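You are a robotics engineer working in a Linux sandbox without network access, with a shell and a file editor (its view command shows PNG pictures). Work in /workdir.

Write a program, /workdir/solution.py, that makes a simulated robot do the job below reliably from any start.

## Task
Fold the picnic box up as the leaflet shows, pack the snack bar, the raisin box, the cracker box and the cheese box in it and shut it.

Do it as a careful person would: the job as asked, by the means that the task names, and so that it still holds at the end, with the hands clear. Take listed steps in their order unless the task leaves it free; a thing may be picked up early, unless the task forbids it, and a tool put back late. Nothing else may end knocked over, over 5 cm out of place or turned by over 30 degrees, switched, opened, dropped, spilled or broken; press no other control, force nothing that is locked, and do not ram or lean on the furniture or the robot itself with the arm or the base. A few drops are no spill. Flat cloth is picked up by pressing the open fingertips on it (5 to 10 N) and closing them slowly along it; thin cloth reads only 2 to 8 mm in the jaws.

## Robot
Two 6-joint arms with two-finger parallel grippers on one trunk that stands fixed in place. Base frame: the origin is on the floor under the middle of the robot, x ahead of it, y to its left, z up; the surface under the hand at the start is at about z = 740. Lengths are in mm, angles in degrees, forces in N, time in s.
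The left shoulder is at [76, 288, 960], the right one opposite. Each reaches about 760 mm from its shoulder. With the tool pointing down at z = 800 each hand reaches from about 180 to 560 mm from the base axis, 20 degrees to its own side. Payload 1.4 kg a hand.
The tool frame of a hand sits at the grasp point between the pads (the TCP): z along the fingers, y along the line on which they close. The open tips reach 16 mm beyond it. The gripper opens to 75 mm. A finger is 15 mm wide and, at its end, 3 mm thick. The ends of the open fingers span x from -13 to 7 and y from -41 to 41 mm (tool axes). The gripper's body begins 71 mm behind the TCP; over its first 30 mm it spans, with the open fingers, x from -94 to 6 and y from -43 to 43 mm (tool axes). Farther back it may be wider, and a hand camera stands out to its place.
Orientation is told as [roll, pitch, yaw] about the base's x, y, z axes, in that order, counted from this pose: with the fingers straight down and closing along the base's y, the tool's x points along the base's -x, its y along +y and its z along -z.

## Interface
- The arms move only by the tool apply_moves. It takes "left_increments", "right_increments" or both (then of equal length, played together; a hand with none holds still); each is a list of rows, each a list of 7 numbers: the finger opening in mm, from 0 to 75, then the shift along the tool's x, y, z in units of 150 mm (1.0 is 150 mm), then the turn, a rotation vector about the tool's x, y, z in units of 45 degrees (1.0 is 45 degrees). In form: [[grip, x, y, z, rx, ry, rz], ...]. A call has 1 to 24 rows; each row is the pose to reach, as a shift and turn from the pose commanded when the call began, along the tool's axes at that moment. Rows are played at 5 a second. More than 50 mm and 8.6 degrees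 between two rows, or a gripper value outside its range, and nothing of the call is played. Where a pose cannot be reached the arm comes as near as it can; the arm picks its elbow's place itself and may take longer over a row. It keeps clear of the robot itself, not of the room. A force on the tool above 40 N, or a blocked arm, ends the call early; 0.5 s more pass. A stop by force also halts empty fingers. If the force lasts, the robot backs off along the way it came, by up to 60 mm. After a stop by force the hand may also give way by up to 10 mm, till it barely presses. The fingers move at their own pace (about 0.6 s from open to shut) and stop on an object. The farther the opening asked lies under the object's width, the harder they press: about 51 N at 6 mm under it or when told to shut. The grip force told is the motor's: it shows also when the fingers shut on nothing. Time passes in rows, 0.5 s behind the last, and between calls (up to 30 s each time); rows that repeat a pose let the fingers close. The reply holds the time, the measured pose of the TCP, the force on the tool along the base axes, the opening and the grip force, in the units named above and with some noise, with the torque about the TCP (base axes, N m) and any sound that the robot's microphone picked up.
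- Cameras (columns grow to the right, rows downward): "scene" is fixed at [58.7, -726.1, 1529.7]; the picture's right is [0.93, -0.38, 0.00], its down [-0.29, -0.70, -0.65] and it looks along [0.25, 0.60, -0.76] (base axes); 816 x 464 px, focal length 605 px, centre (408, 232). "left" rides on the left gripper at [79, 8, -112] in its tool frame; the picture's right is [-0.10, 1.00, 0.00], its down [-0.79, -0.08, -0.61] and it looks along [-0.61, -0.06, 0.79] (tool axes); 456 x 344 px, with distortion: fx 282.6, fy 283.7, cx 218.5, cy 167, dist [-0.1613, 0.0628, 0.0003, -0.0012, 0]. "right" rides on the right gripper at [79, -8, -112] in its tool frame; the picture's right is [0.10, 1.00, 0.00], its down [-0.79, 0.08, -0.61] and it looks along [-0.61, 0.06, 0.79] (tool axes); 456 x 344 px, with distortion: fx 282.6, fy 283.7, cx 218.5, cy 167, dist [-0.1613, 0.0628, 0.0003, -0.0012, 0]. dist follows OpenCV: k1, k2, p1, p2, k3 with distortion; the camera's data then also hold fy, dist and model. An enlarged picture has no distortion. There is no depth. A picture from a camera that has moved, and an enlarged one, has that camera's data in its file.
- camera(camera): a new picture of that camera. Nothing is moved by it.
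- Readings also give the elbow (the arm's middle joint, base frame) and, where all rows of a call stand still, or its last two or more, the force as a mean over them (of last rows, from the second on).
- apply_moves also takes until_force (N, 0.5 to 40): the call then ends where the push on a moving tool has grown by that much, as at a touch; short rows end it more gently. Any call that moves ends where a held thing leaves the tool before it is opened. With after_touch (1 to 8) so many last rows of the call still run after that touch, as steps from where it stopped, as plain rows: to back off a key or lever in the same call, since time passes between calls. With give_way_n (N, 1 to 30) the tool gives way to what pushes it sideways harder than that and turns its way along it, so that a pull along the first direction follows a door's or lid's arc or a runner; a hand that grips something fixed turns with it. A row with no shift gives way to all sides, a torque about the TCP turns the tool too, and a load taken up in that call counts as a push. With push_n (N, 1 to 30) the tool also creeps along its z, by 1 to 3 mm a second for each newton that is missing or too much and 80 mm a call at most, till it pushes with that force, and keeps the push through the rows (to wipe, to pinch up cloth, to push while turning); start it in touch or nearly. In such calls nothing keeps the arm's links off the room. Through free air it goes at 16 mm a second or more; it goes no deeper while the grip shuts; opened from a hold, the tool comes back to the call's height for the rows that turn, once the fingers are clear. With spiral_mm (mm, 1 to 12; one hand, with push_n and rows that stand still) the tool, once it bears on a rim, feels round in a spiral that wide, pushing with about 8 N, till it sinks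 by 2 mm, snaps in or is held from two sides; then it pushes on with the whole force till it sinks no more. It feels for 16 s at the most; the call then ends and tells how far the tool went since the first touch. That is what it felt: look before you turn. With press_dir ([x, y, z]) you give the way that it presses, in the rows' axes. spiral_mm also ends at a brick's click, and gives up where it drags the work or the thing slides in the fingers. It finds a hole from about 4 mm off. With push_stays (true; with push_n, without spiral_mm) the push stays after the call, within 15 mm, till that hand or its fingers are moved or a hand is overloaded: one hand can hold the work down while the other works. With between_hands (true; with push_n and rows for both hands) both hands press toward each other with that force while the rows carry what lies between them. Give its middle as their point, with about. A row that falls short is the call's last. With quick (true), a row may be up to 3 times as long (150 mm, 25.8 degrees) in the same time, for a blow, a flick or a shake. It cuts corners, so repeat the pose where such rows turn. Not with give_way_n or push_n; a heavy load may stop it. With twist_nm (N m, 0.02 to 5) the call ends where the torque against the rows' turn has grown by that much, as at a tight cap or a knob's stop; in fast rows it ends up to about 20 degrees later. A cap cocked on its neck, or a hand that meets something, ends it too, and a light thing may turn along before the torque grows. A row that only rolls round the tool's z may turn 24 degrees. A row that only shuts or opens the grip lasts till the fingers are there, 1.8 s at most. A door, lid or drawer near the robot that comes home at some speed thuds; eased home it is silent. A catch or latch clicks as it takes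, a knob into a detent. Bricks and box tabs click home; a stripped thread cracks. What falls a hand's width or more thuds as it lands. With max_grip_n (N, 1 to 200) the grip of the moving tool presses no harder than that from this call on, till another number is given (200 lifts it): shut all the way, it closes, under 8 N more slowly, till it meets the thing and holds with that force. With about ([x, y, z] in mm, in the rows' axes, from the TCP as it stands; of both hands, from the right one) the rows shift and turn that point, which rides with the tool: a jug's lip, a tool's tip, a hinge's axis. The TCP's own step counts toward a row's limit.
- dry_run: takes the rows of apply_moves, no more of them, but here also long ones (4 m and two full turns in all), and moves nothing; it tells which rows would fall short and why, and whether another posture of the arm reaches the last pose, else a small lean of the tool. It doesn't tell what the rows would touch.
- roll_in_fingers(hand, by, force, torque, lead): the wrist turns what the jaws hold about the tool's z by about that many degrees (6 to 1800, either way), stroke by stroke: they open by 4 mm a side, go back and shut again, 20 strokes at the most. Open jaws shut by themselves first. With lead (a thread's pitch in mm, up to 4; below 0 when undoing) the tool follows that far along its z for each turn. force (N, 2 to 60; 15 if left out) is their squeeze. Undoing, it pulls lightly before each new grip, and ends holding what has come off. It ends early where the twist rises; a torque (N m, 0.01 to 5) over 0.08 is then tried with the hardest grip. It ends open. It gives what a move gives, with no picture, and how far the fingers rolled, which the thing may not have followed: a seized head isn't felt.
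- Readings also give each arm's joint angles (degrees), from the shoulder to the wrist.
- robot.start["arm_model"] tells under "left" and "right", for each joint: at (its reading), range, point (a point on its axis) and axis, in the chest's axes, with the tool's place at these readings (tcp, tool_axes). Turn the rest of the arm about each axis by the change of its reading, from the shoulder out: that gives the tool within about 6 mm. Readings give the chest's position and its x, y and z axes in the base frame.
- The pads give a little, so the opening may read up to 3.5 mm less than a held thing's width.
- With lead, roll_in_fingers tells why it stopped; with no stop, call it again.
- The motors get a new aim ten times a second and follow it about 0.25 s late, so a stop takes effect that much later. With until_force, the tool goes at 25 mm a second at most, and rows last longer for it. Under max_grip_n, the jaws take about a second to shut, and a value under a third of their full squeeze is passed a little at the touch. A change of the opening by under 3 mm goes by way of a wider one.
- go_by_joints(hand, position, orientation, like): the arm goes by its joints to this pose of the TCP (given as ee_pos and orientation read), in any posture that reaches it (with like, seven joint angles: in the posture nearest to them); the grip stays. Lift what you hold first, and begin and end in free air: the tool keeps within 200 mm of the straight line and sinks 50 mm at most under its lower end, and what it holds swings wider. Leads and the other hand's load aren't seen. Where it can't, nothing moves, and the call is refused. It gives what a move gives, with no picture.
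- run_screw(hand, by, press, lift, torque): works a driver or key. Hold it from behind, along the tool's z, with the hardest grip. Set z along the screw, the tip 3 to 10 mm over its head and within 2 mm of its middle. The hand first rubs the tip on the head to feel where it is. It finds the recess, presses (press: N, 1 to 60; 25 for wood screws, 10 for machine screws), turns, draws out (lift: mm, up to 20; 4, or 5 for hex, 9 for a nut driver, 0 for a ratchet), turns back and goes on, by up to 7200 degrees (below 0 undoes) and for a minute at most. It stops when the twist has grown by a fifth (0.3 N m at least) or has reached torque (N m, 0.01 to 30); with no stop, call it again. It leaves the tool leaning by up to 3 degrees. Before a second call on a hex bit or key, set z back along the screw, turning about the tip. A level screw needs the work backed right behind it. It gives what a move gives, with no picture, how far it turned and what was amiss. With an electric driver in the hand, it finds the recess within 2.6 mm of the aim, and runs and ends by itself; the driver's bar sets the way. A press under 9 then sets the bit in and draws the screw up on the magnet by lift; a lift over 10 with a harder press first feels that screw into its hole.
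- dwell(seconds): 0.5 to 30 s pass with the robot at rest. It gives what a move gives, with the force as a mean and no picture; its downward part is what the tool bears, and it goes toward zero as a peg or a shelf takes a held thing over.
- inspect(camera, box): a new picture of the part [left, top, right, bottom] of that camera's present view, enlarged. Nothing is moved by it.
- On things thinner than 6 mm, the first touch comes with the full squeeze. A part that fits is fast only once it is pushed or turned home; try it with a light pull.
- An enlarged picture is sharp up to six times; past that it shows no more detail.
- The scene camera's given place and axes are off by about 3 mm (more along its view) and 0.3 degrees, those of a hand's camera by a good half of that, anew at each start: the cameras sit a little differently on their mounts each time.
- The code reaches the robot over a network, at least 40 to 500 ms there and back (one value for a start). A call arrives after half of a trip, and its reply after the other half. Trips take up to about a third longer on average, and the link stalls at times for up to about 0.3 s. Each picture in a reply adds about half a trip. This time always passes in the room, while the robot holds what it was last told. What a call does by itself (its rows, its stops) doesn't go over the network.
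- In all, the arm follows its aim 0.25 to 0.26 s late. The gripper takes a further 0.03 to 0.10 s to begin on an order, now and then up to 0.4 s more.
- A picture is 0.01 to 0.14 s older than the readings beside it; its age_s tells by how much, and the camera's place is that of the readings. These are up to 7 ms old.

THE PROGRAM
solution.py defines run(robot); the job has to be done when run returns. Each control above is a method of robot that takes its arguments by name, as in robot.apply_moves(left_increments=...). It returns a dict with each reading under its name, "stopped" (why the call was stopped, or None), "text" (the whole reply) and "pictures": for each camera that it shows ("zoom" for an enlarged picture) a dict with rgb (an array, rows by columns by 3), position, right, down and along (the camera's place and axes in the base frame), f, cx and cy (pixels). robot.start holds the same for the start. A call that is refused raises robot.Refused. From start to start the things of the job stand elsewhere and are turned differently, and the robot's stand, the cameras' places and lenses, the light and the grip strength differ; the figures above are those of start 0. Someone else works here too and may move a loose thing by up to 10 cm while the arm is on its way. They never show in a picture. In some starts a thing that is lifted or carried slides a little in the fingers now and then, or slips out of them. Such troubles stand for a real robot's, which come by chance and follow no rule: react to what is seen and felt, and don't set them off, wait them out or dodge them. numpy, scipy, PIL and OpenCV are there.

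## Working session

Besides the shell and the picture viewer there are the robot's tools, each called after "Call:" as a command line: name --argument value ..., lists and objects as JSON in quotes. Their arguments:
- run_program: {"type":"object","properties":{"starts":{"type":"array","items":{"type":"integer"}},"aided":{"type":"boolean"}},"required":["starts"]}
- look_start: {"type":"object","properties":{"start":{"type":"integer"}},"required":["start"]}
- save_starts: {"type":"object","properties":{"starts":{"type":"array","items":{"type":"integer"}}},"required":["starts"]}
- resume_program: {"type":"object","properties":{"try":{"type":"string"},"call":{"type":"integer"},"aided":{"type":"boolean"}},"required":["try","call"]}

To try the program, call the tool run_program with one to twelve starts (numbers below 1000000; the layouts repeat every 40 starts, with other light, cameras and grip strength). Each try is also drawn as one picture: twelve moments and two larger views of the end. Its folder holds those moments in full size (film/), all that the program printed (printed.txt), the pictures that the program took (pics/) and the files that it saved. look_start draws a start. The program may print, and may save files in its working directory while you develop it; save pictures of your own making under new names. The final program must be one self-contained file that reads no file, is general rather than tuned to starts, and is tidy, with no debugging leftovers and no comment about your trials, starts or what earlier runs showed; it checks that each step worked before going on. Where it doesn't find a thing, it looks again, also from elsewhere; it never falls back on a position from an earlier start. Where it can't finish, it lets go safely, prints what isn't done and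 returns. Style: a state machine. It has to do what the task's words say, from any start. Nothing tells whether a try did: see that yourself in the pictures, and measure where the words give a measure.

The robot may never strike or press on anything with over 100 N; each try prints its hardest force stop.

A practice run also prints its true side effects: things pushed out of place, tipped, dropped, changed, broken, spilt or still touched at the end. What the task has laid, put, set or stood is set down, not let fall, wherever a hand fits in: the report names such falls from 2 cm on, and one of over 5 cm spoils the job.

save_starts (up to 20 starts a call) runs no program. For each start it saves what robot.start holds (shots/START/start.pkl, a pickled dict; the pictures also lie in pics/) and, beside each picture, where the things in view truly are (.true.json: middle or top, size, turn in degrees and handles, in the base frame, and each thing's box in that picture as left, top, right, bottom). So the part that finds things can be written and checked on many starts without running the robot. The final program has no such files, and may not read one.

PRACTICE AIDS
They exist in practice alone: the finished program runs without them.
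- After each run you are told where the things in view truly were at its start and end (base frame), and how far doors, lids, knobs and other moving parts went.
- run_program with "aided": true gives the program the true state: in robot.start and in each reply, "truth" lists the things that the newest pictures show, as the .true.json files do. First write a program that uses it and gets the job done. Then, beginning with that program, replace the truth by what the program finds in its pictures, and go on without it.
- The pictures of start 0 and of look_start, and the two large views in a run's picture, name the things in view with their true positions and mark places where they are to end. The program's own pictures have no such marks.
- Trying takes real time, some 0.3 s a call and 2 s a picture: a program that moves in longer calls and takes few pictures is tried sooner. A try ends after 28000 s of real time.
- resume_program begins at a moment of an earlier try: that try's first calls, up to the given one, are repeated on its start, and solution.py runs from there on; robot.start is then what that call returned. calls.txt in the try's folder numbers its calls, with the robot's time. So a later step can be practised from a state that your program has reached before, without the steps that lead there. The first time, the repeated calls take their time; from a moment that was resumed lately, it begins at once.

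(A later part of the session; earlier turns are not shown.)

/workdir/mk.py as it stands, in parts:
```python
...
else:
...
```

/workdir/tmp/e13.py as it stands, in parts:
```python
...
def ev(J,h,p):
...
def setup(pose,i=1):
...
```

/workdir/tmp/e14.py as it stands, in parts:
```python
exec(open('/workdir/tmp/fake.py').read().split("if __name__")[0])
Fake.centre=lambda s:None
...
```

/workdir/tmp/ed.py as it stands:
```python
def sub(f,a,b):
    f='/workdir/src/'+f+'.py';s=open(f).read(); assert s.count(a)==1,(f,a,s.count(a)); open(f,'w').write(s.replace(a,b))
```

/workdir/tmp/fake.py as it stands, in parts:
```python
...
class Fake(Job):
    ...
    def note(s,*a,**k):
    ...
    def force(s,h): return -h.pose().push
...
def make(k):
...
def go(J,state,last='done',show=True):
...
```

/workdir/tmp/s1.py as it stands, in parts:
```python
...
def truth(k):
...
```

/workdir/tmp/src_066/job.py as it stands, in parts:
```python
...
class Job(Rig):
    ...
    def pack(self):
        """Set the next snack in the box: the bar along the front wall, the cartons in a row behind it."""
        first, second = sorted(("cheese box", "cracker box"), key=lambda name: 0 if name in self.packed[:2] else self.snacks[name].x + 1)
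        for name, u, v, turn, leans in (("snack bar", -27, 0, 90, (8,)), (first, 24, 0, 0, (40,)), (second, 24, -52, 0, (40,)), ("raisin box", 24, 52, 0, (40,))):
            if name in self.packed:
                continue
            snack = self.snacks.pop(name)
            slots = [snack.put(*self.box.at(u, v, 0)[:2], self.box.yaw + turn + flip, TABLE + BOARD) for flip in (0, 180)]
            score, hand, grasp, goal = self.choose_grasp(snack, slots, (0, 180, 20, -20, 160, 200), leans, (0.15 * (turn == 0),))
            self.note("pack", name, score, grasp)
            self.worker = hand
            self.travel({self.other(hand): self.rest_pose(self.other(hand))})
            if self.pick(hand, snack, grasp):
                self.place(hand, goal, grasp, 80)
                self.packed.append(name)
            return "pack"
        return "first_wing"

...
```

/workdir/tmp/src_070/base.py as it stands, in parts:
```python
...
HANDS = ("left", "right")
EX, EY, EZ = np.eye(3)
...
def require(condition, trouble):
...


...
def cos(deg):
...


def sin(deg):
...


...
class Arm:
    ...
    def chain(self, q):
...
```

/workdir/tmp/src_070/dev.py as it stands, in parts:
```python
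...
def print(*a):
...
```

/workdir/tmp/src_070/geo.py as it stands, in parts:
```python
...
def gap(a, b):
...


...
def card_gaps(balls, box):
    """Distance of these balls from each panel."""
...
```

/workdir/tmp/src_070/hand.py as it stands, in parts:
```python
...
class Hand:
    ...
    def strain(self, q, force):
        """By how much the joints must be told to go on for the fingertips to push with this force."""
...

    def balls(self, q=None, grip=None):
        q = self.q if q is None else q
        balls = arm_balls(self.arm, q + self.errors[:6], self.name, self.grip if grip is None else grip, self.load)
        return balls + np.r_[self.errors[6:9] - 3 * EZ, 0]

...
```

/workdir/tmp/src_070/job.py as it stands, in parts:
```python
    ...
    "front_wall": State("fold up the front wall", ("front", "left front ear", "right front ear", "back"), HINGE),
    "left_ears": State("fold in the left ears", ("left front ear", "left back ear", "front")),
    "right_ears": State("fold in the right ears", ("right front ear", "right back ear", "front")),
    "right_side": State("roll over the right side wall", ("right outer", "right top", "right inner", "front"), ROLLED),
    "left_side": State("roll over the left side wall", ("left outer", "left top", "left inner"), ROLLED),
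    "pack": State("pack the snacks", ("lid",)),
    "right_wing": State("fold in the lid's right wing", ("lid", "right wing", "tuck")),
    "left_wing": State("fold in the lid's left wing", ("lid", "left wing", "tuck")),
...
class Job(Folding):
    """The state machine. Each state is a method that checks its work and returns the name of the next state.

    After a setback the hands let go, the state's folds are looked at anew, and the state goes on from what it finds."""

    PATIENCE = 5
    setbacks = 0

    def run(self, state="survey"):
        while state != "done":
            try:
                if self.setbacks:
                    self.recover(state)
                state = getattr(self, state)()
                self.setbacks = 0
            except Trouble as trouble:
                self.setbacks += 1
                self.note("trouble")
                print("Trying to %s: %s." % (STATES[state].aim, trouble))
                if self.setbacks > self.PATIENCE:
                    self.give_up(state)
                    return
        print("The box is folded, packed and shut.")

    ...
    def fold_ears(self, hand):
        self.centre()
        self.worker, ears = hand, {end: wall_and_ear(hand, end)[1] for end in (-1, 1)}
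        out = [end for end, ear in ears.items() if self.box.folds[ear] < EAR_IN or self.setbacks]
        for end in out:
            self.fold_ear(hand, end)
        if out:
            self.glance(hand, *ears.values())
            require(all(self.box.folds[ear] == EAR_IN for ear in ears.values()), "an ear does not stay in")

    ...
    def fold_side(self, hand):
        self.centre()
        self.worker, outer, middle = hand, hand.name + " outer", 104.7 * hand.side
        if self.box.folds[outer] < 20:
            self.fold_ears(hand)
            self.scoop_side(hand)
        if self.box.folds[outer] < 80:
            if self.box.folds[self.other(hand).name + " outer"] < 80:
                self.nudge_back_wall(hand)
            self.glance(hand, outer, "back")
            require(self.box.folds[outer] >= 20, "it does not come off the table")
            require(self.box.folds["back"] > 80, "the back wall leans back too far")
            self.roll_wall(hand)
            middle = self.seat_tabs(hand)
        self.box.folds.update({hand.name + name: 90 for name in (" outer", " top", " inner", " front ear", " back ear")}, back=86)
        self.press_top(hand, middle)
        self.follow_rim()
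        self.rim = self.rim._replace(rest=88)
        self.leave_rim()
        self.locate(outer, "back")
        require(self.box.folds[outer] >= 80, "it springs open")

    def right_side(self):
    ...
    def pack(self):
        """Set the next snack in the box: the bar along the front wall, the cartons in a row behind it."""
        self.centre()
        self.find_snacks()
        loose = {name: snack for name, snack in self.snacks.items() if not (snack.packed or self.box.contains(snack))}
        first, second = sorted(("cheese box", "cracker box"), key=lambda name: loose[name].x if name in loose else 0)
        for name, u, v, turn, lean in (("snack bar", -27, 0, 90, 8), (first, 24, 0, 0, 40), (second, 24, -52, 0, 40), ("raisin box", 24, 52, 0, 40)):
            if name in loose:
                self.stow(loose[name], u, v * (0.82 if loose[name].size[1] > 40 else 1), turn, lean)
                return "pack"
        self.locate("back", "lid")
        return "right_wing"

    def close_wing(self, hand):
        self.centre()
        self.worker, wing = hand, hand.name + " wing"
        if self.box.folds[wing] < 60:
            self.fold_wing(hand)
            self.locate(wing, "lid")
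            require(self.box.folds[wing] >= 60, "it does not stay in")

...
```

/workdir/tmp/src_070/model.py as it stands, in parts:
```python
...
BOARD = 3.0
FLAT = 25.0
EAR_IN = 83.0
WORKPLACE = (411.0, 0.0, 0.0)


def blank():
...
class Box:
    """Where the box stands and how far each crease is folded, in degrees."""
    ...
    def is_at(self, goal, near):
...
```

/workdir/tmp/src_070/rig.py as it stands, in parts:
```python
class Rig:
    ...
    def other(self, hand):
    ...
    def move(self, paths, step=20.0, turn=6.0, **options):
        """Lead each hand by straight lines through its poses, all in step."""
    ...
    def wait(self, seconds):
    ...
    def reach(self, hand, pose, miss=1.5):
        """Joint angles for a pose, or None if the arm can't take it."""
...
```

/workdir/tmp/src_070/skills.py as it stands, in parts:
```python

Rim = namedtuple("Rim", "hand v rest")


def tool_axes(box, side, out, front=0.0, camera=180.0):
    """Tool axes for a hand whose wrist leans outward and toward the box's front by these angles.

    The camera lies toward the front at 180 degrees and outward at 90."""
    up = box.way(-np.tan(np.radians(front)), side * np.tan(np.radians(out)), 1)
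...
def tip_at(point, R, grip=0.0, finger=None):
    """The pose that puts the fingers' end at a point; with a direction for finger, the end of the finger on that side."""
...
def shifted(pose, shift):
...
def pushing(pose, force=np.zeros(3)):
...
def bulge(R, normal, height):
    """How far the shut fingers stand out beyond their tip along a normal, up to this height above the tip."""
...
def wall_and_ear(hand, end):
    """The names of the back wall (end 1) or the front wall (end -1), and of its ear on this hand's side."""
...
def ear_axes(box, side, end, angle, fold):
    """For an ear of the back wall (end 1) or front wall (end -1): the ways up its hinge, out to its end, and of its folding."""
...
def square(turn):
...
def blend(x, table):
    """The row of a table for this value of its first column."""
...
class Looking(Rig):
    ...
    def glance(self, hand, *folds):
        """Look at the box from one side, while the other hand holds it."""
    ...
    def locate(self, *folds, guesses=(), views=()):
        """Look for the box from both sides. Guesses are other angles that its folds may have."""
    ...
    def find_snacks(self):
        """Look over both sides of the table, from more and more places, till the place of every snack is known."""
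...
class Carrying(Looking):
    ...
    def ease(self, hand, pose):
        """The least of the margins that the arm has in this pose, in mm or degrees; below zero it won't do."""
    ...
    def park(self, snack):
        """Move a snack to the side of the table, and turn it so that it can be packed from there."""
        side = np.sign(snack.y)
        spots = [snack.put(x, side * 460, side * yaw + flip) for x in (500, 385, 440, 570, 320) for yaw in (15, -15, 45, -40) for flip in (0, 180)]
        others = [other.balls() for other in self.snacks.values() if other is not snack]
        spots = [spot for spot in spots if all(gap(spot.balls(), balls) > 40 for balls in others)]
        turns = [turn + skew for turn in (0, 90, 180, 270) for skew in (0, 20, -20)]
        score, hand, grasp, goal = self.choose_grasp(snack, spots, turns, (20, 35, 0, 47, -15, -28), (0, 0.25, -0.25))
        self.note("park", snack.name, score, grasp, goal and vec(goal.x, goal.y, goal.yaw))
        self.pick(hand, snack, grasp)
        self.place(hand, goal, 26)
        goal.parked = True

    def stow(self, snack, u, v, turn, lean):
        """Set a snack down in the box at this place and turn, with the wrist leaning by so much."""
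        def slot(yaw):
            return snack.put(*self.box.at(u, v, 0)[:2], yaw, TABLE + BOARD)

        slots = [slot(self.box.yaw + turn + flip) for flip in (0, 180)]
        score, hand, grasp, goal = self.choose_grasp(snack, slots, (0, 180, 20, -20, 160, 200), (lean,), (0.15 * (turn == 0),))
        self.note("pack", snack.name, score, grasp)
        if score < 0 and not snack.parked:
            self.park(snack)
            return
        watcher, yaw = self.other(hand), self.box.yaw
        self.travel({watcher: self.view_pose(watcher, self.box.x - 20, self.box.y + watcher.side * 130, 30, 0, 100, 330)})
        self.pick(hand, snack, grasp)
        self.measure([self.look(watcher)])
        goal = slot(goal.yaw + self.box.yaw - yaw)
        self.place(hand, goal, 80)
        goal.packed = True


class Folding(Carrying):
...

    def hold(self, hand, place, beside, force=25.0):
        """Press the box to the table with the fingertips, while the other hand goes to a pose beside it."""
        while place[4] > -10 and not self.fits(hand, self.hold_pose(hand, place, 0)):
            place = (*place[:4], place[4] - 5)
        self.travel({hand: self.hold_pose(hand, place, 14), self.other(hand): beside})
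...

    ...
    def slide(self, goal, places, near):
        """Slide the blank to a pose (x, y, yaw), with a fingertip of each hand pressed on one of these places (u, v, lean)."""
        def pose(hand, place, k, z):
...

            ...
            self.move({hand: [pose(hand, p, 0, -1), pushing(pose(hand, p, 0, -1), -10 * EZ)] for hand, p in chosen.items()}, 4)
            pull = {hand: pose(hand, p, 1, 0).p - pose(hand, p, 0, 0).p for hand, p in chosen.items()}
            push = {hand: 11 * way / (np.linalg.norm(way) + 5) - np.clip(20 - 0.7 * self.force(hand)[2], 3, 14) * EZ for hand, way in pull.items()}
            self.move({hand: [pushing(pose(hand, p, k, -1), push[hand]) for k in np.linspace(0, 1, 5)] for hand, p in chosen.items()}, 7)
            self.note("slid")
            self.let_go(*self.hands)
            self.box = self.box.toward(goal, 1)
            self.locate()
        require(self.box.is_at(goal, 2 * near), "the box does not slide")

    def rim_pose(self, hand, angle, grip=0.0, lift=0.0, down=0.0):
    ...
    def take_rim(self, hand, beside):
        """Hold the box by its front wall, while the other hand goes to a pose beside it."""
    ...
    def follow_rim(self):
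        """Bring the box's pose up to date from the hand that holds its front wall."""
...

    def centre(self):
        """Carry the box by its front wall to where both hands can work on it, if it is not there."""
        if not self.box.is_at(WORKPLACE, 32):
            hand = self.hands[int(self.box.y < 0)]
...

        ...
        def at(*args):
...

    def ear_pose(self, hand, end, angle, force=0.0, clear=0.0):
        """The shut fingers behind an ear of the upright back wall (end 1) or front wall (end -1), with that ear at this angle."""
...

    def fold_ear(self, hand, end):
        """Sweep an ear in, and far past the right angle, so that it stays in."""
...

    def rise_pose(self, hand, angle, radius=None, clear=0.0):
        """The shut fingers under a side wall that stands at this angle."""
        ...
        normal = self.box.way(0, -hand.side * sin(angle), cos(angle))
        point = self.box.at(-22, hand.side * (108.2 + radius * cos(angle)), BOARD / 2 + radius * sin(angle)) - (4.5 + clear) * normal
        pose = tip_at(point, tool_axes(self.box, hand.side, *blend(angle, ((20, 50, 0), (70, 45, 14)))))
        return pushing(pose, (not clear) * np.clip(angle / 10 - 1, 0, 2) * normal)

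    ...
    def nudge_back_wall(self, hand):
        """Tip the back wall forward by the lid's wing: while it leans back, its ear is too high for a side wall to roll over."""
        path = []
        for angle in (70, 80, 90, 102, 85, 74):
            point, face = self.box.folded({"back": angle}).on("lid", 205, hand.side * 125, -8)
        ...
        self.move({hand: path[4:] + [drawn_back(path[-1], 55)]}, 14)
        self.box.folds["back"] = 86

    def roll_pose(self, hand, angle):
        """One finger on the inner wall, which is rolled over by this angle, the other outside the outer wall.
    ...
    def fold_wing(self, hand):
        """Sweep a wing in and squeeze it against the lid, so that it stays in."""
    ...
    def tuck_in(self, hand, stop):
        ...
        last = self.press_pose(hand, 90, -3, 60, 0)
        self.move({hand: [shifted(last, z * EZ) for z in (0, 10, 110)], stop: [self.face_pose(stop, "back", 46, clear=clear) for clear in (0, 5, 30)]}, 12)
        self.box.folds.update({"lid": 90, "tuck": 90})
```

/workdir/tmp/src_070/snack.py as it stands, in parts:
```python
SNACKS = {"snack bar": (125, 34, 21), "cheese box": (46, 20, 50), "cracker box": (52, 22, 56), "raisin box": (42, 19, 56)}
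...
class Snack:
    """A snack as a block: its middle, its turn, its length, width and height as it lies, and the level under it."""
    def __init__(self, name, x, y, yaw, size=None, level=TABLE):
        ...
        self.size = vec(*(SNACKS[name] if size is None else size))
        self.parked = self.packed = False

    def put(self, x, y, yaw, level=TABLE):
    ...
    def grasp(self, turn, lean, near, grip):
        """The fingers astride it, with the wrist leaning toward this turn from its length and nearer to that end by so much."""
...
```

```bash
cd /workdir; cat > tmp/edit71.py <<'EOF'
exec(open('tmp/ed.py').read())
# 1 slide
sub('hand','''    def balls(self, q=None, grip=None):''','''    def give(self, force):
        """How far the fingertips would go in free air when told to push with this force."""
        return self.arm.chain(self.q + self.strain(self.q, force))[0] - self.arm.chain(self.q)[0]

    def balls(self, q=None, grip=None):''')
sub('skills','''            pull = {hand: pose(hand, p, 1, 0).p - pose(hand, p, 0, 0).p for hand, p in chosen.items()}
            push = {hand: 11 * way / (np.linalg.norm(way) + 5) - np.clip(20 - 0.7 * self.force(hand)[2], 3, 14) * EZ for hand, way in pull.items()}
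            self.move({hand: [pushing(pose(hand, p, k, -1), push[hand]) for k in np.linspace(0, 1, 5)] for hand, p in chosen.items()}, 7)
            self.note("slid")
''','''            ways = {hand: pose(hand, p, 1, 0).p - pose(hand, p, 0, 0).p for hand, p in chosen.items()}
            paths, longest = {}, max(np.linalg.norm(way) for way in ways.values())
            for hand, way in ways.items():
                pull = 11 * way / (np.linalg.norm(way) + 5)
                press = np.clip(13 + 7 * np.linalg.norm(way) / longest - 0.7 * self.force(hand)[2], 2, 14)
                sink = 1 + 0.65 * max(hand.give(pull)[2], 0)
                paths[hand] = [pushing(pose(hand, chosen[hand], k, -sink), pull - press * EZ) for k in np.linspace(0, 1, 5)]
                self.note("pull", hand.name, way, press, sink, self.force(hand)[2])
            self.move(paths, 7)
            self.note("slid", self.force(self.hands[0]), self.force(self.hands[1]))
''')
sub('skills','''        require(self.box.is_at(goal, 2 * near), "the box does not slide")
''','')
sub('skills','''"""Slide the blank to a pose''','''"""Slide the blank toward a pose''')
sub('skills','force=25.0','force=23.0')
# 2 ears
sub('skills','''Rim = namedtuple("Rim", "hand v rest")
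''','''Rim = namedtuple("Rim", "hand v rest")
Stroke = namedtuple("Stroke", "start crease leans")
EAR_STROKES = {
    -1: [Stroke(-8, 144, ((0, 25, 0, 145), (40, 25, 3, 180), (90, 25, 12, 180)))],
    1: [Stroke(-26, 70, ((0, 60, 25, 180),)), Stroke(20, 150, ((0, 55, 28, 88), (60, 50, 26, 84), (150, 47, 28, 75)))],
}
''')
s=open('src/skills.py').read()
a=s.index('    def ear_pose(');b=s.index('    def rise_pose(')
s=s[:a]+'''    def ear_pose(self, hand, end, leans, angle, force=0.0, clear=0.0):
        """The shut fingers behind an ear of the upright back wall (end 1) or front wall (end -1), with that ear at this angle."""
        R = tool_axes(self.box, hand.side, *blend(angle, leans))
        radial, along, normal = ear_axes(self.box, hand.side, end, self.box.folds[wall_and_ear(hand, end)[0]], angle)
        point = self.box.at(end * 66.5, hand.side * 105, BOARD / 2) + 36 * radial + 43 * along
        return pushing(tip_at(point - (bulge(R, normal, 13 if end > 0 and angle >= 0 else 19) + 1.5 + clear) * normal, R), force * normal)

    def sweep_ear(self, hand, end, start, crease, leans):
        """Sweep an ear from one angle to another, from where it springs back a good part of the way."""
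        def behind(*args):
            return self.ear_pose(hand, end, leans, *args)

        self.take_rim(self.other(hand), shifted(behind(start, 0, 10), self.box.way(0, hand.side * 50, 25)))
        self.move({hand: [behind(start, 0, 10), behind(start)]}, 14)
        self.move({hand: [behind(a, np.clip(a / 8, 0, 3)) for a in range(start + 8, crease - 39, 8)]})
        self.follow_rim()
        self.move({hand: [behind(a, 3) for a in np.linspace(crease - 35, crease, 6)]})
        self.wait(3)
        self.note("creased")
        self.box.folds[wall_and_ear(hand, end)[1]] = min(EAR_IN, 0.58 * crease)
        path = [behind(share * crease) for share in (0.85, 0.7, 0.57, 0.46)]
        self.move({hand: path + [shifted(path[-1], self.box.way(0, hand.side * 48, 32))]})

'''+s[b:]
open('src/skills.py','w').write(s)
sub('job','''            self.fold_ear(hand, end)
''','''            for stroke in EAR_STROKES[end]:
                self.sweep_ear(hand, end, *stroke)
''')
# 3 rise/roll
s=open('src/skills.py').read(); print(s.count('self.box.at(-22,')); open('src/skills.py','w').write(s.replace('self.box.at(-22,','self.box.at(-28,'))
sub('skills','((20, 50, 0), (70, 45, 14))','((18, 50, 0, 180), (42, 46, 18, 198))')
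# 4 nudge
sub('skills','(70, 80, 90, 102, 85, 74)','(70, 80, 90, 100, 85, 74)')
sub('skills','''        self.box.folds["back"] = 86
''','''        self.box.folds["back"] = 89
''')
sub('job','''        if self.box.folds[outer] < 80:
            if self.box.folds[self.other(hand).name + " outer"] < 80:
                self.nudge_back_wall(hand)
            self.glance(hand, outer, "back")
            require(self.box.folds[outer] >= 20, "it does not come off the table")
            require(self.box.folds["back"] > 80, "the back wall leans back too far")
''','''        if self.box.folds[outer] < ROLLED_IN:
            if self.box.folds[self.other(hand).name + " outer"] < ROLLED_IN:
                self.nudge_back_wall(hand)
            self.glance(hand, outer)
            require(self.box.folds[outer] >= 20, "it does not come off the table")
''')
sub('job','''        require(self.box.folds[outer] >= 80, "it springs open")
''','''        require(self.box.folds[outer] >= ROLLED_IN, "it springs open")
        self.box.folds[outer] = 90
''')
sub('model','''EAR_IN = 83.0
''','''EAR_IN = 83.0
ROLLED_IN = 65.0
WING_IN = 72.0
''')
# 6 wings
sub('job','''        if self.box.folds[wing] < 60:
            self.fold_wing(hand)
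            self.locate(wing, "lid")
            require(self.box.folds[wing] >= 60, "it does not stay in")''','''        if self.box.folds[wing] < WING_IN or not self.setbacks:
            self.fold_wing(hand)
            self.locate(wing, "lid")
            require(self.box.folds[wing] >= WING_IN, "it does not stay in")''')
sub('job','("left front ear", "left back ear", "front")','("left front ear", "left back ear", "front", "left wing")')
sub('job','("right front ear", "right back ear", "front")','("right front ear", "right back ear", "front", "right wing")')
sub('job','("right outer", "right top", "right inner", "front")','("right outer", "right top", "right inner", "front", "right wing")')
sub('job','("left outer", "left top", "left inner")','("left outer", "left top", "left inner", "left wing")')
# 7 parked count, cap
sub('snack','self.parked = self.packed = False','self.parked, self.packed = 0, False')
sub('skills','goal.parked = True','goal.parked = snack.parked + 1')
sub('skills','if score < 0 and not snack.parked:','if score < 0 and snack.parked < 2:')
sub('job','''    PATIENCE = 5
    setbacks = 0

    def run(self, state="survey"):
''','''    PATIENCE, PATIENCE_IN_ALL = 5, 25
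    setbacks = 0

    def run(self, state="survey"):
        in_all = 0
''')
sub('job','''                self.setbacks += 1
''','''                self.setbacks, in_all = self.setbacks + 1, in_all + 1
''')
sub('job','if self.setbacks > self.PATIENCE:','if self.setbacks > self.PATIENCE or in_all > self.PATIENCE_IN_ALL:')
# 8
sub('skills','for clear in (0, 5, 30)]','for clear in (0, 5, 15)]')
sub('skills','''    def centre(self):''','''    def centre(self, near=32):''')
sub('skills','self.box.is_at(WORKPLACE, 32)','self.box.is_at(WORKPLACE, near)')
sub('job','''        self.centre()
        self.find_snacks()
''','''        self.centre(32 if any(snack.packed for snack in self.snacks.values()) else 18)
        self.find_snacks()
''')
EOF
python3 tmp/edit71.py && N=1 python3 tmp/fake.py "[36]" clear_table pack 2>&1 | cut -c1-170 | tail -90
```

```text
4
36 418 38 -3
       scan [182. 203. 229. 500.] 0
       park [999. 999. 999. 999.] 0
       close [115. 530. 160.  48.] 0
       picked [110. 530.  89.  54.] 0.0
       placed [144. 541.  95.  99.] 0.0
  clear_table    t  19 cpu  2 stand/arm/table/leaf [219 556  90   1] lim [126  70  44   0  76  12] miss 0.0 
       park [999. 999. 999. 999.] 0
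       close [127. 555. 182.  53.] 0
       picked [101. 555.  95.  99.] 0.0
       placed [141. 558. 101.  99.] 0.0
  clear_table    t  14 cpu  1 stand/arm/table/leaf [219 565  96   2] lim [126  71  47   9  77  20] miss 0.0 
       park [999. 999. 999. 999.] 0
       close [230. 549. 154.  30.] 0
       picked [255. 549.  97.  64.] 0.0
       placed [104. 553.  99.  99.] 0.0
  clear_table    t  13 cpu  1 stand/arm/table/leaf [104 564  94   1] lim [119  72  53  43  71  70] miss 0.0 
       park [999. 999. 999. 999.] 0
       close [221. 542. 143.  30.] 0
       picked [200. 543.  50.  96.] 0.0
       placed [118. 553.  48.  99.] 0.0
  clear_table    t  15 cpu  2 stand/arm/table/leaf [118 558  43   5] lim [105  44  37  23  53  49] miss 0.0 
  clear_table    t   4 cpu  1 stand/arm/table/leaf [112 226 109  29] lim [124  97  42  33  72  56] miss 0 
       pull [195. 131.  83. 163.] 0.0
       pull [999. 999. 999. 999.] 0
       slid [ 74. 120.  67. 144.] 0.0
       pry in [ 80.  71.  66. 151.] 0.0
       pry top [145.  56.  81. 261.] 0.0
       pinched [145.  59.  37. 184.] 0.0
       twist [ 88. 135.  53. 219.] 0.0 r:right wing-12 r:right wing-3 r:right wing-6 r:right wing-9
       twist [ 96. 136.  22.  98.] 0.0
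       creased [106. 162.  76. 108.] 0.0 l:back-3 l:lid-6
       twist [101. 162.  19. 113.] 0.0 l:back-3 l:lid-6 r:right wing-6 r:right wing-9
  back_wall      t  83 cpu  6 stand/arm/table/leaf [121 306  16  83] lim [119  55  26  25  24  20] miss 0.0 
       pry in [142. 124.  42. 200.] 0.0
       pry top [159.  90.  76. 225.] 0.0
       pinched [107.  93.  36. 118.] 0.0
       twist [114. 197.  18. 103.] 0.0
       twist [214. 202.  10.  84.] 0.0
       twist [111. 199.   7.  81.] 0.0
  front_wall     t  60 cpu  3 stand/arm/table/leaf [ 58 253   8  88] lim [119  51  24  11  28  21] miss 0.0 
       rim [ 64. 190.  92. 177.] 0.0
       follow [ 64. 135.  98. 185.] 0.0
       creased [ 90. 100. 102. 265.] 0.0
       follow [ 93. 104.  44. 143.] 0.0
       creased [153. 207.  44. 147.] 0.0
       follow [140. 114.  31.  78.] 0.0
       creased [139.  87.  68. 203.] 0.0
  left_ears      t  52 cpu  3 stand/arm/table/leaf [137  91  56 142] lim [131  59  35  46  27  20] miss 0.0 
       rim [ 59. 117.  92. 190.] 0.0
       follow [ 54. 136.  98. 199.] 0.0
       creased [ 78. 100. 102. 278.] 0.0
       follow [ 81. 104.  43. 134.] 0.0
       creased [140. 207.  43. 139.] 0.0
       follow [130. 114.  31.  79.] 0.0
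       creased [129.  87.  67. 207.] 0.0
  right_ears     t  57 cpu  3 stand/arm/table/leaf [128  91  56 130] lim [128  61  31  52  26  18] miss 0.0 
       under [105. 152.  30.  34.] 0.0
       follow [999. 999. 999. 999.] 0
       upright [ 81. 157.  53.  94.] 0.0
       follow [ 83. 171. 108. 129.] 0.0
       nudged [ 98. 179. 101. 136.] 0.0 r:right wing-6
       follow [ 70. 132. 101. 137.] 0.0 r:right wing-6
       upright [ 91. 155.  91. 198.] 0.0
       held [ 57. 135.  82. 251.] 0.0
       squeezed [ 56.  63.  90. 275.] 0.0
       follow [ 51.  65.  84. 323.] 0.0
  right_side     t  64 cpu  4 stand/arm/table/leaf [ 88  91  93 197] lim [128  67  35  24  22  48] miss 0.0 
       rim [ 85. 224.  93.  88.] 0.0
       rim [ 85. 187.  57.  46.] 0.0
       under [131. 289.  30.  32.] 0.0
       follow [999. 999. 999. 999.] 0
       upright [104. 154.  53.  88.] 0.0
       follow [106. 167. 108. 131.] 0.0
       follow [ 94. 126. 104. 131.] 0.0
       upright [111. 154.  91. 221.] 0.0
       held [ 82. 135.  82. 236.] 0.0
       squeezed [ 81.  67.  90. 249.] 0.0
       follow [ 76.  69.  83. 289.] 0.0
  left_side      t  76 cpu  5 stand/arm/table/leaf [113  95  93 205] lim [125  64  34  28  36  52] miss 0.0 
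```

```bash
cd /workdir; grep -h "squeezed" runs/070_start*/notes.txt runs/069_start*/notes.txt | sed 's/.*| //' | cut -d' ' -f1-3 | sort -n | tr '\n' ';'; echo; grep -h "reach\|body" runs/0{66,69,70}_start*/notes.txt | cut -c1-200; cat tmp/elb.py; cat > tmp/e15.py <<'EOF'
exec(open('/workdir/tmp/e13.py').read().split("if __name__=='__main__':\n  for")[0])
for pose in ((411,0,0),(390,0,0),(382,0,0),(395,15,8),(395,-15,-8)):
    J,h=setup(pose);print(pose,'wing lid table stand arm miss lim')
    print('  rise',*[str(a)+str(ev(J,h,J.rise_pose(h,a))) for a in (20,40,60,90)])
    print('  roll',*[str(a)+str(ev(J,h,J.roll_pose(h,a))) for a in (6,60,114,140,180)])
EOF
python3 tmp/e15.py
```

```text
399 -7 -4;400 1 3;401 4 3;401 5 4;402 -4 2;402 8 5;403 1 3;404 -8 -6;405 13 7;406 11 6;406 18 6;406 19 7;407 -28 -7;407 -8 -5;408 4 0;408 4 3;408 5 5;408 9 5;409 0 -1;409 1 0;409 6 3;410 15 6;411 -9 -4;411 4 2;412 -1 3;412 -6 -4;412 -9 -5;412 1 0;413 -4 5;413 12 6;414 -4 6;414 -7 -6;414 0 1;414 1 7;414 3 7;416 -1 5;416 9 6;418 -5 -5;419 -4 3;
TROUBLE a move was cut short: out of reach
   ! 277 row 1 (row 1: the arm would meet the robot's body; short by 4.0 mm and 0.0 degrees)
Trying to pack the snacks: a move was cut short, out of reach.
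import pickle,sys,glob,numpy as np,re,collections
out=collections.defaultdict(list)
for d in sorted(glob.glob('/workdir/runs/%s_start*'%sys.argv[1])):
    log=pickle.load(open(d+'/log.pkl','rb'));st=[(int(l.split()[2]),l.split()[1]) for l in open(d+'/notes.txt') if l.startswith('==')]
    best={}
    for n,name,r,q in log:
        s=[x for c,x in st if c<n][-1]
        for h in('left','right'):
            if h+'_joint angles' in r:
                e=r[h+'_joint angles'][3]
                if e<best.get(s,(999,))[0]: best[s]=(round(e),d[-2:],n,h[0])
    for s,b in best.items(): out[s].append(b)
for s,b in out.items(): print(s,sorted(b)[:4])
(411, 0, 0) wing lid table stand arm miss lim
  rise 20[108, 148, 61, 129, 250, 0, 37] 40[93, 130, 98, 111, 217, 0, 39] 60[69, 107, 122, 117, 181, 0, 41] 90[25, 69, 139, 124, 125, 0, 44]
  roll 6[21, 58, 144, 122, 119, 0, 46] 60[6, 35, 98, 109, 109, 0, 47] 114[9, 24, 97, 105, 108, 0, 47] 140[14, 14, 104, 100, 64, 0, 58] 180[14, 14, 93, 99, 72, 0, 60]
(390, 0, 0) wing lid table stand arm miss lim
  rise 20[108, 149, 61, 108, 250, 0, 37] 40[93, 130, 97, 91, 216, 0, 39] 60[69, 107, 122, 97, 180, 0, 41] 90[25, 69, 139, 106, 125, 0, 42]
  roll 6[20, 58, 144, 103, 119, 0, 44] 60[6, 35, 97, 88, 109, 0, 41] 114[9, 24, 97, 84, 108, 0, 42] 140[14, 14, 104, 79, 64, 0, 53] 180[15, 15, 93, 78, 71, 0, 55]
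(382, 0, 0) wing lid table stand arm miss lim
  rise 20[108, 149, 61, 100, 250, 0, 37] 40[93, 130, 97, 83, 216, 0, 39] 60[69, 107, 121, 90, 180, 0, 41] 90[25, 69, 139, 99, 125, 0, 40]
  roll 6[20, 58, 144, 96, 119, 0, 42] 60[6, 35, 97, 80, 109, 0, 39] 114[9, 24, 97, 76, 108, 0, 40] 140[14, 14, 104, 71, 63, 0, 51] 180[15, 15, 93, 70, 71, 0, 54]
(395, 15, 8) wing lid table stand arm miss lim
  rise 20[109, 149, 62, 159, 250, 0, 35] 40[93, 130, 98, 134, 216, 0, 39] 60[70, 108, 122, 134, 181, 0, 40] 90[26, 70, 139, 134, 125, 0, 42]
  roll 6[21, 58, 144, 132, 120, 0, 43] 60[6, 35, 98, 119, 110, 0, 44] 114[9, 24, 97, 113, 108, 0, 53] 140[13, 13, 104, 101, 64, 0, 59] 180[14, 14, 93, 100, 72, 0, 61]
(395, -15, -8) wing lid table stand arm miss lim
  rise 20[108, 148, 60, 70, 251, 0, 36] 40[93, 129, 97, 61, 217, 0, 34] 60[69, 107, 121, 74, 180, 0, 32] 90[25, 69, 139, 90, 124, 0, 33]
  roll 6[20, 57, 144, 86, 119, 0, 35] 60[6, 34, 97, 69, 109, 0, 33] 114[10, 23, 96, 67, 108, 0, 35] 140[15, 15, 104, 69, 64, 0, 49] 180[15, 15, 93, 69, 68, 0, 52]
```

```bash
cd /workdir; cp -r src tmp/src_071; python3 tmp/fake.py "[22,26,27,33,34,35,37]" clear_table 2>&1 | cut -c1-170; python3 mk.py done
```

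```text
22 413 -10 -17
  shut_lid       t  38 cpu  2 stand/arm/table/leaf [55 30 65 15] lim [98 46 35 10 40 36] miss 0.0 BAD l:back-3 l:back-6 l:lid-3 l:lid-6 r:lid-12 r:lid-3 r:lid-6 r:tuck-12
26 326 108 -2
     pack snack bar -60
     pack snack bar -60
  TROUBLE pack the snack bar is out of reach
27 424 -61 23
  shut_lid       t  38 cpu  2 stand/arm/table/leaf [55 30 65 15] lim [98 45 34 10 40 36] miss 0.0 BAD l:back-3 l:back-6 l:lid-3 l:lid-6 r:lid-12 r:lid-3 r:lid-6 r:tuck-12
33 277 91 -9
  shut_lid       t  38 cpu  2 stand/arm/table/leaf [55 29 65 15] lim [98 46 35 10 40 36] miss 0.0 BAD l:back-3 l:back-6 l:lid-3 l:lid-6 r:lid-12 r:lid-3 r:lid-6 r:tuck-12
34 420 -60 7
  shut_lid       t  38 cpu  2 stand/arm/table/leaf [55 30 65 15] lim [98 46 35 10 40 36] miss 0.0 BAD l:back-3 l:back-6 l:lid-3 l:lid-6 r:lid-12 r:lid-3 r:lid-6 r:tuck-12
35 447 -13 3
  shut_lid       t  38 cpu  2 stand/arm/table/leaf [55 29 65 10] lim [98 46 35 10 40 36] miss 0.0 BAD l:back-3 l:back-6 l:lid-3 l:lid-6 r:lid-12 r:lid-3 r:lid-6 r:tuck-12
37 343 103 -32
     pack snack bar -60
     pack snack bar -60
  TROUBLE pack the snack bar is out of reach
```

```bash
cd /workdir; cat > tmp/e16.py <<'EOF'
exec(open('/workdir/tmp/fake.py').read().split("if __name__")[0])
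VERBOSE=1
for k in (26,37):
    J=make(k);print(k,{n:(round(t['centre'][0]),round(t['centre'][1]),round(t['yaw'])) for n,t in J.T.items() if n in SNACKS})
    go(J,'clear_table','pack',False);print(J.box.x,J.box.y,J.box.yaw,{n:(round(s.x),round(s.y),round(s.yaw)) for n,s in J.snacks.items()})
    go(J,'pack','right_wing',False)
    s=J.snacks['snack bar'];h=J.hands[int(s.y<0)]
    for turn in (0,180,20,-20,160,200):
        p=s.grasp(turn,8,0,32);q=J.reach(h,p,2)
        print(turn,q is not None and q.round(),J.ease(h,p),[J.ease(h,s.put(*J.box.at(-27,0,0)[:2],J.box.yaw+90+f,743).grasp(square(turn),8,0,10)) for f in (0,180)])
EOF
python3 tmp/e16.py
```

```text
26 {'snack bar': (514, 352, 173), 'raisin box': (408, 457, -98), 'cracker box': (267, -279, -177), 'cheese box': (535, -160, -53)}
     park cracker box 16.1 [270  20   0] [ 500 -460  -15]
     park snack bar 17.6 [ 0 20  0] [570 460 195]
     park cheese box 18.7 [180  20   0] [ 385 -460  -15]
381.66338732798937 -36.23146215659143 -1.4518527030862658 {'raisin box': (408, 457, -98), 'cracker box': (500, -460, -15), 'snack bar': (570, 460, 195), 'cheese box': (385, -460, -15)}
     pack snack bar -60
     park snack bar 17.1 [ 0 35  0] [570 460 195]
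     pack snack bar -60
  TROUBLE pack the snack bar is out of reach
0 False -99 [np.float64(13.03168808995511), -99]
180 False -99 [-99, np.float64(13.031688089955374)]
20 False -99 [np.float64(13.03168808995511), -99]
-20 False -99 [np.float64(13.03168808995511), -99]
160 False -99 [-99, np.float64(13.031688089955374)]
200 False -99 [-99, np.float64(13.031688089955374)]
37 {'snack bar': (516, 378, 159), 'raisin box': (414, 454, 0), 'cracker box': (650, -132, 114), 'cheese box': (517, -216, 84)}
     park snack bar 17.6 [ 0 20  0] [570 460 195]
     park cheese box 18.7 [180  20   0] [ 500 -460  -15]
     park cracker box 15.0 [90 47  0] [ 385 -460  -15]
381.72273895713806 -36.19642313726022 -1.4391126968165675 {'raisin box': (414, 454, 0), 'snack bar': (570, 460, 195), 'cheese box': (500, -460, -15), 'cracker box': (385, -460, -15)}
     pack snack bar -60
     park snack bar 16.7 [ 0 20  0] [570 460 195]
     pack snack bar -60
  TROUBLE pack the snack bar is out of reach
0 False -99 [np.float64(12.986397008922033), -99]
180 False -99 [-99, np.float64(12.986397008975956)]
20 False -99 [np.float64(12.986397008922033), -99]
-20 False -99 [np.float64(12.986397008922033), -99]
160 False -99 [-99, np.float64(12.986397008975956)]
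200 False -99 [-99, np.float64(12.986397008975956)]
```

```bash
cd /workdir; cat > tmp/e17.py <<'EOF'
exec(open('/workdir/tmp/fake.py').read().split("if __name__")[0])
J=make(26);J.snacks={}
J.box=Box(411,0,0,{'back':86,'front':88,**{s+n:90 for s in HANDS for n in (' outer',' top',' inner',' front ear',' back ear')}})
h=J.hands[0]
for name,u,v,turn,leans in (('snack bar',-27,0,90,(0,8,20,30,40)),('cracker box',24,0,0,(0,20,30,40,47)),('cracker box',24,52,0,(0,20,30,40,47)),('cracker box',24,-52,0,(0,20,30,40,47))):
    s=Snack(name,0,0,0)
    print(name,v,[(l,[round(J.ease(h,s.put(*J.box.at(u,v,0)[:2],turn+f,743).grasp(0,l,0.15*s.size[0]*(turn==0),10))) for f in (0,180)]) for l in leans])
for name,leans in (('snack bar',(8,20,30)),('cracker box',(40,30))):
  for l in leans:
    print(name,l)
    for x in (320,385,440,500,540,570):
        print('  ',x,[[round(J.ease(h,Snack(name,x,460,yaw).grasp(t,l,0,32))) for t in (0,180)] for yaw in (15,-15,45,-40,90)])
EOF
python3 tmp/e17.py
```

```text
snack bar 0 [(0, [13, -99]), (8, [13, -99]), (20, [6, -99]), (30, [-10, -99]), (40, [-9, -99])]
cracker box 0 [(0, [-99, -41]), (20, [-99, -17]), (30, [-99, 3]), (40, [-99, 15]), (47, [-99, 17])]
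cracker box 52 [(0, [-99, -43]), (20, [-99, -17]), (30, [-99, 3]), (40, [-99, 14]), (47, [-99, 16])]
cracker box -52 [(0, [-99, -99]), (20, [-99, -16]), (30, [-99, 4]), (40, [-99, 15]), (47, [-99, 16])]
snack bar 8
   320 [[-99, 15], [-99, 24], [-99, 24], [9, 24], [-99, 24]]
   385 [[-99, 20], [-99, 21], [-99, 20], [3, 21], [0, 21]]
   440 [[-99, 17], [-99, 17], [-99, 17], [-1, 18], [4, 18]]
   500 [[-99, 13], [-99, 13], [-99, 13], [-2, 13], [6, 13]]
   540 [[-99, 8], [-99, 8], [-99, 8], [-99, 9], [8, 9]]
   570 [[-99, -99], [-99, -99], [-99, -99], [-99, 2], [4, 2]]
snack bar 20
   320 [[-99, -4], [-99, 22], [-99, 22], [1, 25], [-99, 25]]
   385 [[-99, 23], [-99, 23], [-99, 23], [-2, 22], [-99, 22]]
   440 [[-99, 21], [-99, 20], [-99, 20], [-99, 19], [-2, 19]]
   500 [[-99, 17], [-99, 16], [-99, 17], [-99, 15], [1, 15]]
   540 [[-99, 14], [-99, 13], [-99, 13], [-99, 12], [3, 11]]
   570 [[-99, 11], [-99, 10], [-99, 10], [-99, 8], [-99, 7]]
snack bar 30
   320 [[-99, -16], [-99, 16], [-99, 14], [-99, 25], [-99, 26]]
   385 [[-99, 26], [-99, 24], [-99, 25], [-99, 23], [-99, 23]]
   440 [[-99, 23], [-99, 22], [-99, 23], [-99, 20], [-99, 20]]
   500 [[-99, 20], [-99, 19], [-99, 19], [-99, 17], [-99, 16]]
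   540 [[-99, 17], [-99, 16], [-99, 17], [-99, 14], [-2, 12]]
   570 [[-99, 15], [-99, 14], [-99, 14], [-99, 11], [-99, 8]]
cracker box 40
   320 [[-99, -24], [-99, 13], [-99, 8], [-99, 25], [-99, 27]]
   385 [[-99, 28], [-99, 26], [-99, 27], [-99, 23], [-99, 23]]
   440 [[-99, 25], [-99, 24], [-99, 25], [-99, 21], [-99, 20]]
   500 [[-99, 22], [-99, 21], [-99, 21], [-99, 18], [-99, 16]]
   540 [[-99, 20], [-99, 18], [-99, 19], [-99, 15], [-99, 13]]
   570 [[-99, 18], [-99, 16], [-99, 17], [-99, 13], [-99, 9]]
cracker box 30
   320 [[-99, -15], [-99, 16], [-99, 14], [-99, 25], [-99, 26]]
   385 [[-99, 25], [-99, 24], [-99, 25], [-99, 23], [-99, 23]]
   440 [[-99, 23], [-99, 22], [-99, 23], [-99, 20], [-99, 20]]
   500 [[-99, 20], [-99, 19], [-99, 19], [-99, 16], [-99, 15]]
   540 [[-99, 17], [-99, 16], [-99, 16], [-99, 14], [-99, 12]]
   570 [[-99, 15], [-99, 14], [-99, 14], [-99, 11], [-99, 8]]
```

```bash
cd /workdir; cat > tmp/edit71b.py <<'EOF'
exec(open('tmp/ed.py').read())
sub('skills','for x in (500, 385, 440, 570, 320) for yaw in (15, -15, 45, -40) for flip in (0, 180)]','for x in (500, 385, 440, 540, 570, 330)\n                 for yaw in (15, -15, 45, -40) for flip in (0, 180)]')
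sub('skills','''    def stow(self, snack, u, v, turn, lean):
        """Set a snack down in the box at this place and turn, with the wrist leaning by so much."""''','''    def stow(self, snack, u, v, turn, leans):
        """Set a snack down in the box at this place and turn, with one of these leans of the wrist."""''')
sub('skills','(0, 180, 20, -20, 160, 200), (lean,),','(0, 180, 20, -20, 160, 200), leans,')
sub('job','''        for name, u, v, turn, lean in (("snack bar", -27, 0, 90, 8), (first, 24, 0, 0, 40), (second, 24, -52, 0, 40), ("raisin box", 24, 52, 0, 40)):
            if name in loose:
                self.stow(loose[name], u, v * (0.82 if loose[name].size[1] > 40 else 1), turn, lean)
                return "pack"
''','''        if "snack bar" in loose:
            self.stow(loose["snack bar"], -27, 0, 90, (8, 20))
            return "pack"
        for name, v in ((first, 0), (second, -52), ("raisin box", 52)):
            if name in loose:
                self.stow(loose[name], 24, v * (0.82 if loose[name].size[1] > 40 else 1), 0, (40,))
                return "pack"
''')
EOF
python3 tmp/edit71b.py; cat > tmp/e18.py <<'EOF'
exec(open('/workdir/tmp/fake.py').read().split("if __name__")[0])
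rng=np.random.default_rng(int(sys.argv[2]));jit=float(sys.argv[3])
for k in eval(sys.argv[1]):
    J=make(k)
    def sn(n): return Snack(n,*J.T[n]['centre'][:2],J.T[n]['yaw'])
    for n in rng.permutation(list(SNACKS))[:2 if jit else 0]:
        old=dict(J.T[n])
        for _ in range(30):
            a=rng.uniform(0,360);d=rng.uniform(40,jit);J.T[n]=dict(old,centre=[old['centre'][0]+d*cos(a),old['centre'][1]+d*sin(a),0],yaw=old['yaw']+rng.uniform(-30,30))
            if card_gaps(sn(n).balls(),J.box).min()>15 and all(gap(sn(n).balls(),sn(m).balls())>20 for m in SNACKS if m!=n) and J.T[n]['centre'][0]>230: break
        else: J.T[n]=old
    print(k,[(n[:3],round(t['centre'][0]),round(t['centre'][1])) for n,t in J.T.items() if n in SNACKS],flush=True)
    go(J,'clear_table','back_wall',False)
    J.box=Box(411+rng.uniform(-12,12),rng.uniform(-12,12),rng.uniform(-5,5),{'back':86,'front':88,**{s+n:90 for s in HANDS for n in (' outer',' top',' inner',' front ear',' back ear')}})
    go(J,'pack','right_wing',False)
EOF
(python3 tmp/e18.py "range(0,20)" 0 0 > tmp/o1.txt 2>&1 &  python3 tmp/e18.py "range(20,40)" 0 0 > tmp/o2.txt 2>&1; wait); cat tmp/o1.txt tmp/o2.txt | grep -B1 "^ " | cut -c1-170
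```

```text
Traceback (most recent call last):
  File "/workdir/tmp/e18.py", line 13, in <module>
    go(J,'clear_table','back_wall',False)
    ~~^^^^^^^^^^^^^^^^^^^^^^^^^^^^^^^^^^^
  File "<string>", line 69, in go
  File "<string>", line 1811, in clear_table
  File "<string>", line 39, in find_snacks
  File "<string>", line 1127, in find_snacks
  File "<string>", line 38, in <lambda>
--
20 [('sna', 376, 362), ('rai', 611, 321), ('cra', 683, -227), ('che', 455, -287)]
     pack raisin box -1.7 [200  40   6]
```

```bash
cd /workdir; tail -5 tmp/o1.txt | cut -c1-200; grep -c "^[0-9]" tmp/o1.txt tmp/o2.txt; tail -3 tmp/o2.txt; cat tmp/s1.py | head -20
```

```text
  File "<string>", line 1811, in clear_table
  File "<string>", line 39, in find_snacks
  File "<string>", line 1127, in find_snacks
  File "<string>", line 38, in <lambda>
KeyError: 'raisin box'
tmp/o1.txt:1
tmp/o2.txt:20
37 [('sna', 516, 378), ('rai', 414, 454), ('cra', 650, -132), ('che', 517, -216)]
38 [('sna', 231, 449), ('rai', 438, 345), ('cra', 450, -213), ('che', 412, -284)]
39 [('sna', 569, 373), ('rai', 457, 318), ('cra', 630, -170), ('che', 332, -270)]
import json,glob,numpy as np
def truth(k):
    T={}
    for f in glob.glob(f'/workdir/shots/{k}/pics/*.true.json'):
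        t=json.load(open(f));t=t.get('things',t) if isinstance(t,dict) else t
        for x in t: T.setdefault(x['name'],x)
    return T
if __name__=='__main__':
  print({k:v for k,v in truth(0).items() if k in('snack bar','cheese box')})
  for k in range(40):
    T=truth(k);b=T['picnic box'];s='%2d B %3d %4d %3d'%(k,*b['centre'][:2],b['yaw']+90)
    for n in('snack bar','raisin box','cracker box','cheese box'):
        t=T.get(n);s+=' | %3d %4d %4d r%3d'%(*t['centre'][:2],t['yaw'],np.hypot(t['centre'][0]-76,abs(t['centre'][1])-288)) if t else ' |        -         '
    print(s)
```

```bash
cd /workdir; sed -i "s/^    def sn(n)/    for i,n in enumerate(SNACKS): J.T.setdefault(n,dict(centre=[600,(-1)**i*400,0],yaw=20))\n    def sn(n)/" tmp/e18.py; (python3 tmp/e18.py "range(0,40)" 1 100 > tmp/o1.txt 2>&1 &  python3 tmp/e18.py "range(0,20)" 0 0 > tmp/o2.txt 2>&1; python3 tmp/e18.py "range(0,20)" 2 100 > tmp/o3.txt 2>&1; wait); cat tmp/o2.txt tmp/o1.txt tmp/o3.txt | grep -B1 "^ " | cut -c1-170
```

```text
0 [('sna', 372, 305), ('cra', 448, -316), ('che', 322, -456), ('rai', 600, -400)]
     park raisin box -60
  TROUBLE clear_table the raisin box is out of reach
  pack           t  21 cpu  1 stand/arm/table/leaf [ 39 132  44  -2] lim [119  78  16  17  59  38] miss 0.0 BAD
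--
3 [('sna', 501, 261), ('rai', 751, 246), ('cra', 728, -106), ('che', 333, -249)]
     park cracker box -1.0 [160  47  13] [ 385 -460  -15]
     park raisin box 4.0 [180  47  10] [330 460 -15]
--
0 [('sna', 432, 381), ('cra', 448, -316), ('che', 243, -414), ('rai', 600, -400)]
     park raisin box -60
  TROUBLE clear_table the raisin box is out of reach
--
20 [('sna', 445, 411), ('rai', 611, 321), ('cra', 683, -227), ('che', 422, -313)]
     pack raisin box -1.7 [200  40   6]
--
25 [('sna', 384, 349), ('rai', 614, 240), ('cra', 243, -382), ('che', 448, -439)]
  pack           t  21 cpu  1 stand/arm/table/leaf [ 35 127  51  -4] lim [120  74  17  20  58  40] miss 0.0 BAD
--
0 [('sna', 372, 305), ('cra', 441, -367), ('che', 322, -456), ('rai', 618, -442)]
  pack           t  21 cpu  1 stand/arm/table/leaf [ 39 128  44  -2] lim [119  76  16  22  58  40] miss 0.0 BAD
--
3 [('sna', 419, 262), ('rai', 751, 246), ('cra', 728, -106), ('che', 281, -257)]
     park cracker box -1.0 [160  47  13] [ 385 -460  -15]
     park raisin box 4.0 [180  47  10] [330 460 -15]
--
12 [('sna', 751, 317), ('rai', 569, 170), ('cra', 481, -472), ('che', 645, -305)]
     park snack bar 6.3 [180  47  31] [385 460 -40]
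13 [('sna', 282, 274), ('rai', 311, 158), ('cra', 241, -365), ('che', 530, -332)]
     pack raisin box -1.8 [20 40  6]
```

```bash
cd /workdir; python3 - <<'EOF'
import sys;sys.path.insert(0,'tmp')
from s1 import truth
for k in (0,3,12): print({n:(t.get('centre'),t.get('size'),t.get('top')) for n,t in truth(k).items() if 'picnic' not in n and 'box' not in n})
EOF
grep -n "raisin" runs/070_start*/printed.txt runs/069_start40/* 2>/dev/null | head -3; grep -n "scan" runs/069_start40/notes.txt | head -3
```

```text
{'snack bar': ([372.0, 305.0, 750.0], [125.0, 34.0, 21.0], None)}
{'snack bar': ([501.0, 261.0, 750.0], [125.0, 34.0, 21.0], None)}
{'snack bar': ([693.0, 282.0, 750.0], [125.0, 34.0, 21.0], None)}
runs/069_start40/solution.py:641:SNACKS = {"snack bar": (125, 34, 21), "cheese box": (46, 20, 50), "cracker box": (52, 22, 56), "raisin box": (42, 19, 56)}
runs/069_start40/solution.py:688:    return {"raisin box": (view.green < -0.48) & (view.warm > 0.4) & (view.green + 0.5 * view.warm < -0.05),
runs/069_start40/solution.py:711:    evidence[kinds["table"] | kinds["raisin box"] | kinds["cheese box"] | kinds["cracker box"]] = -1
```

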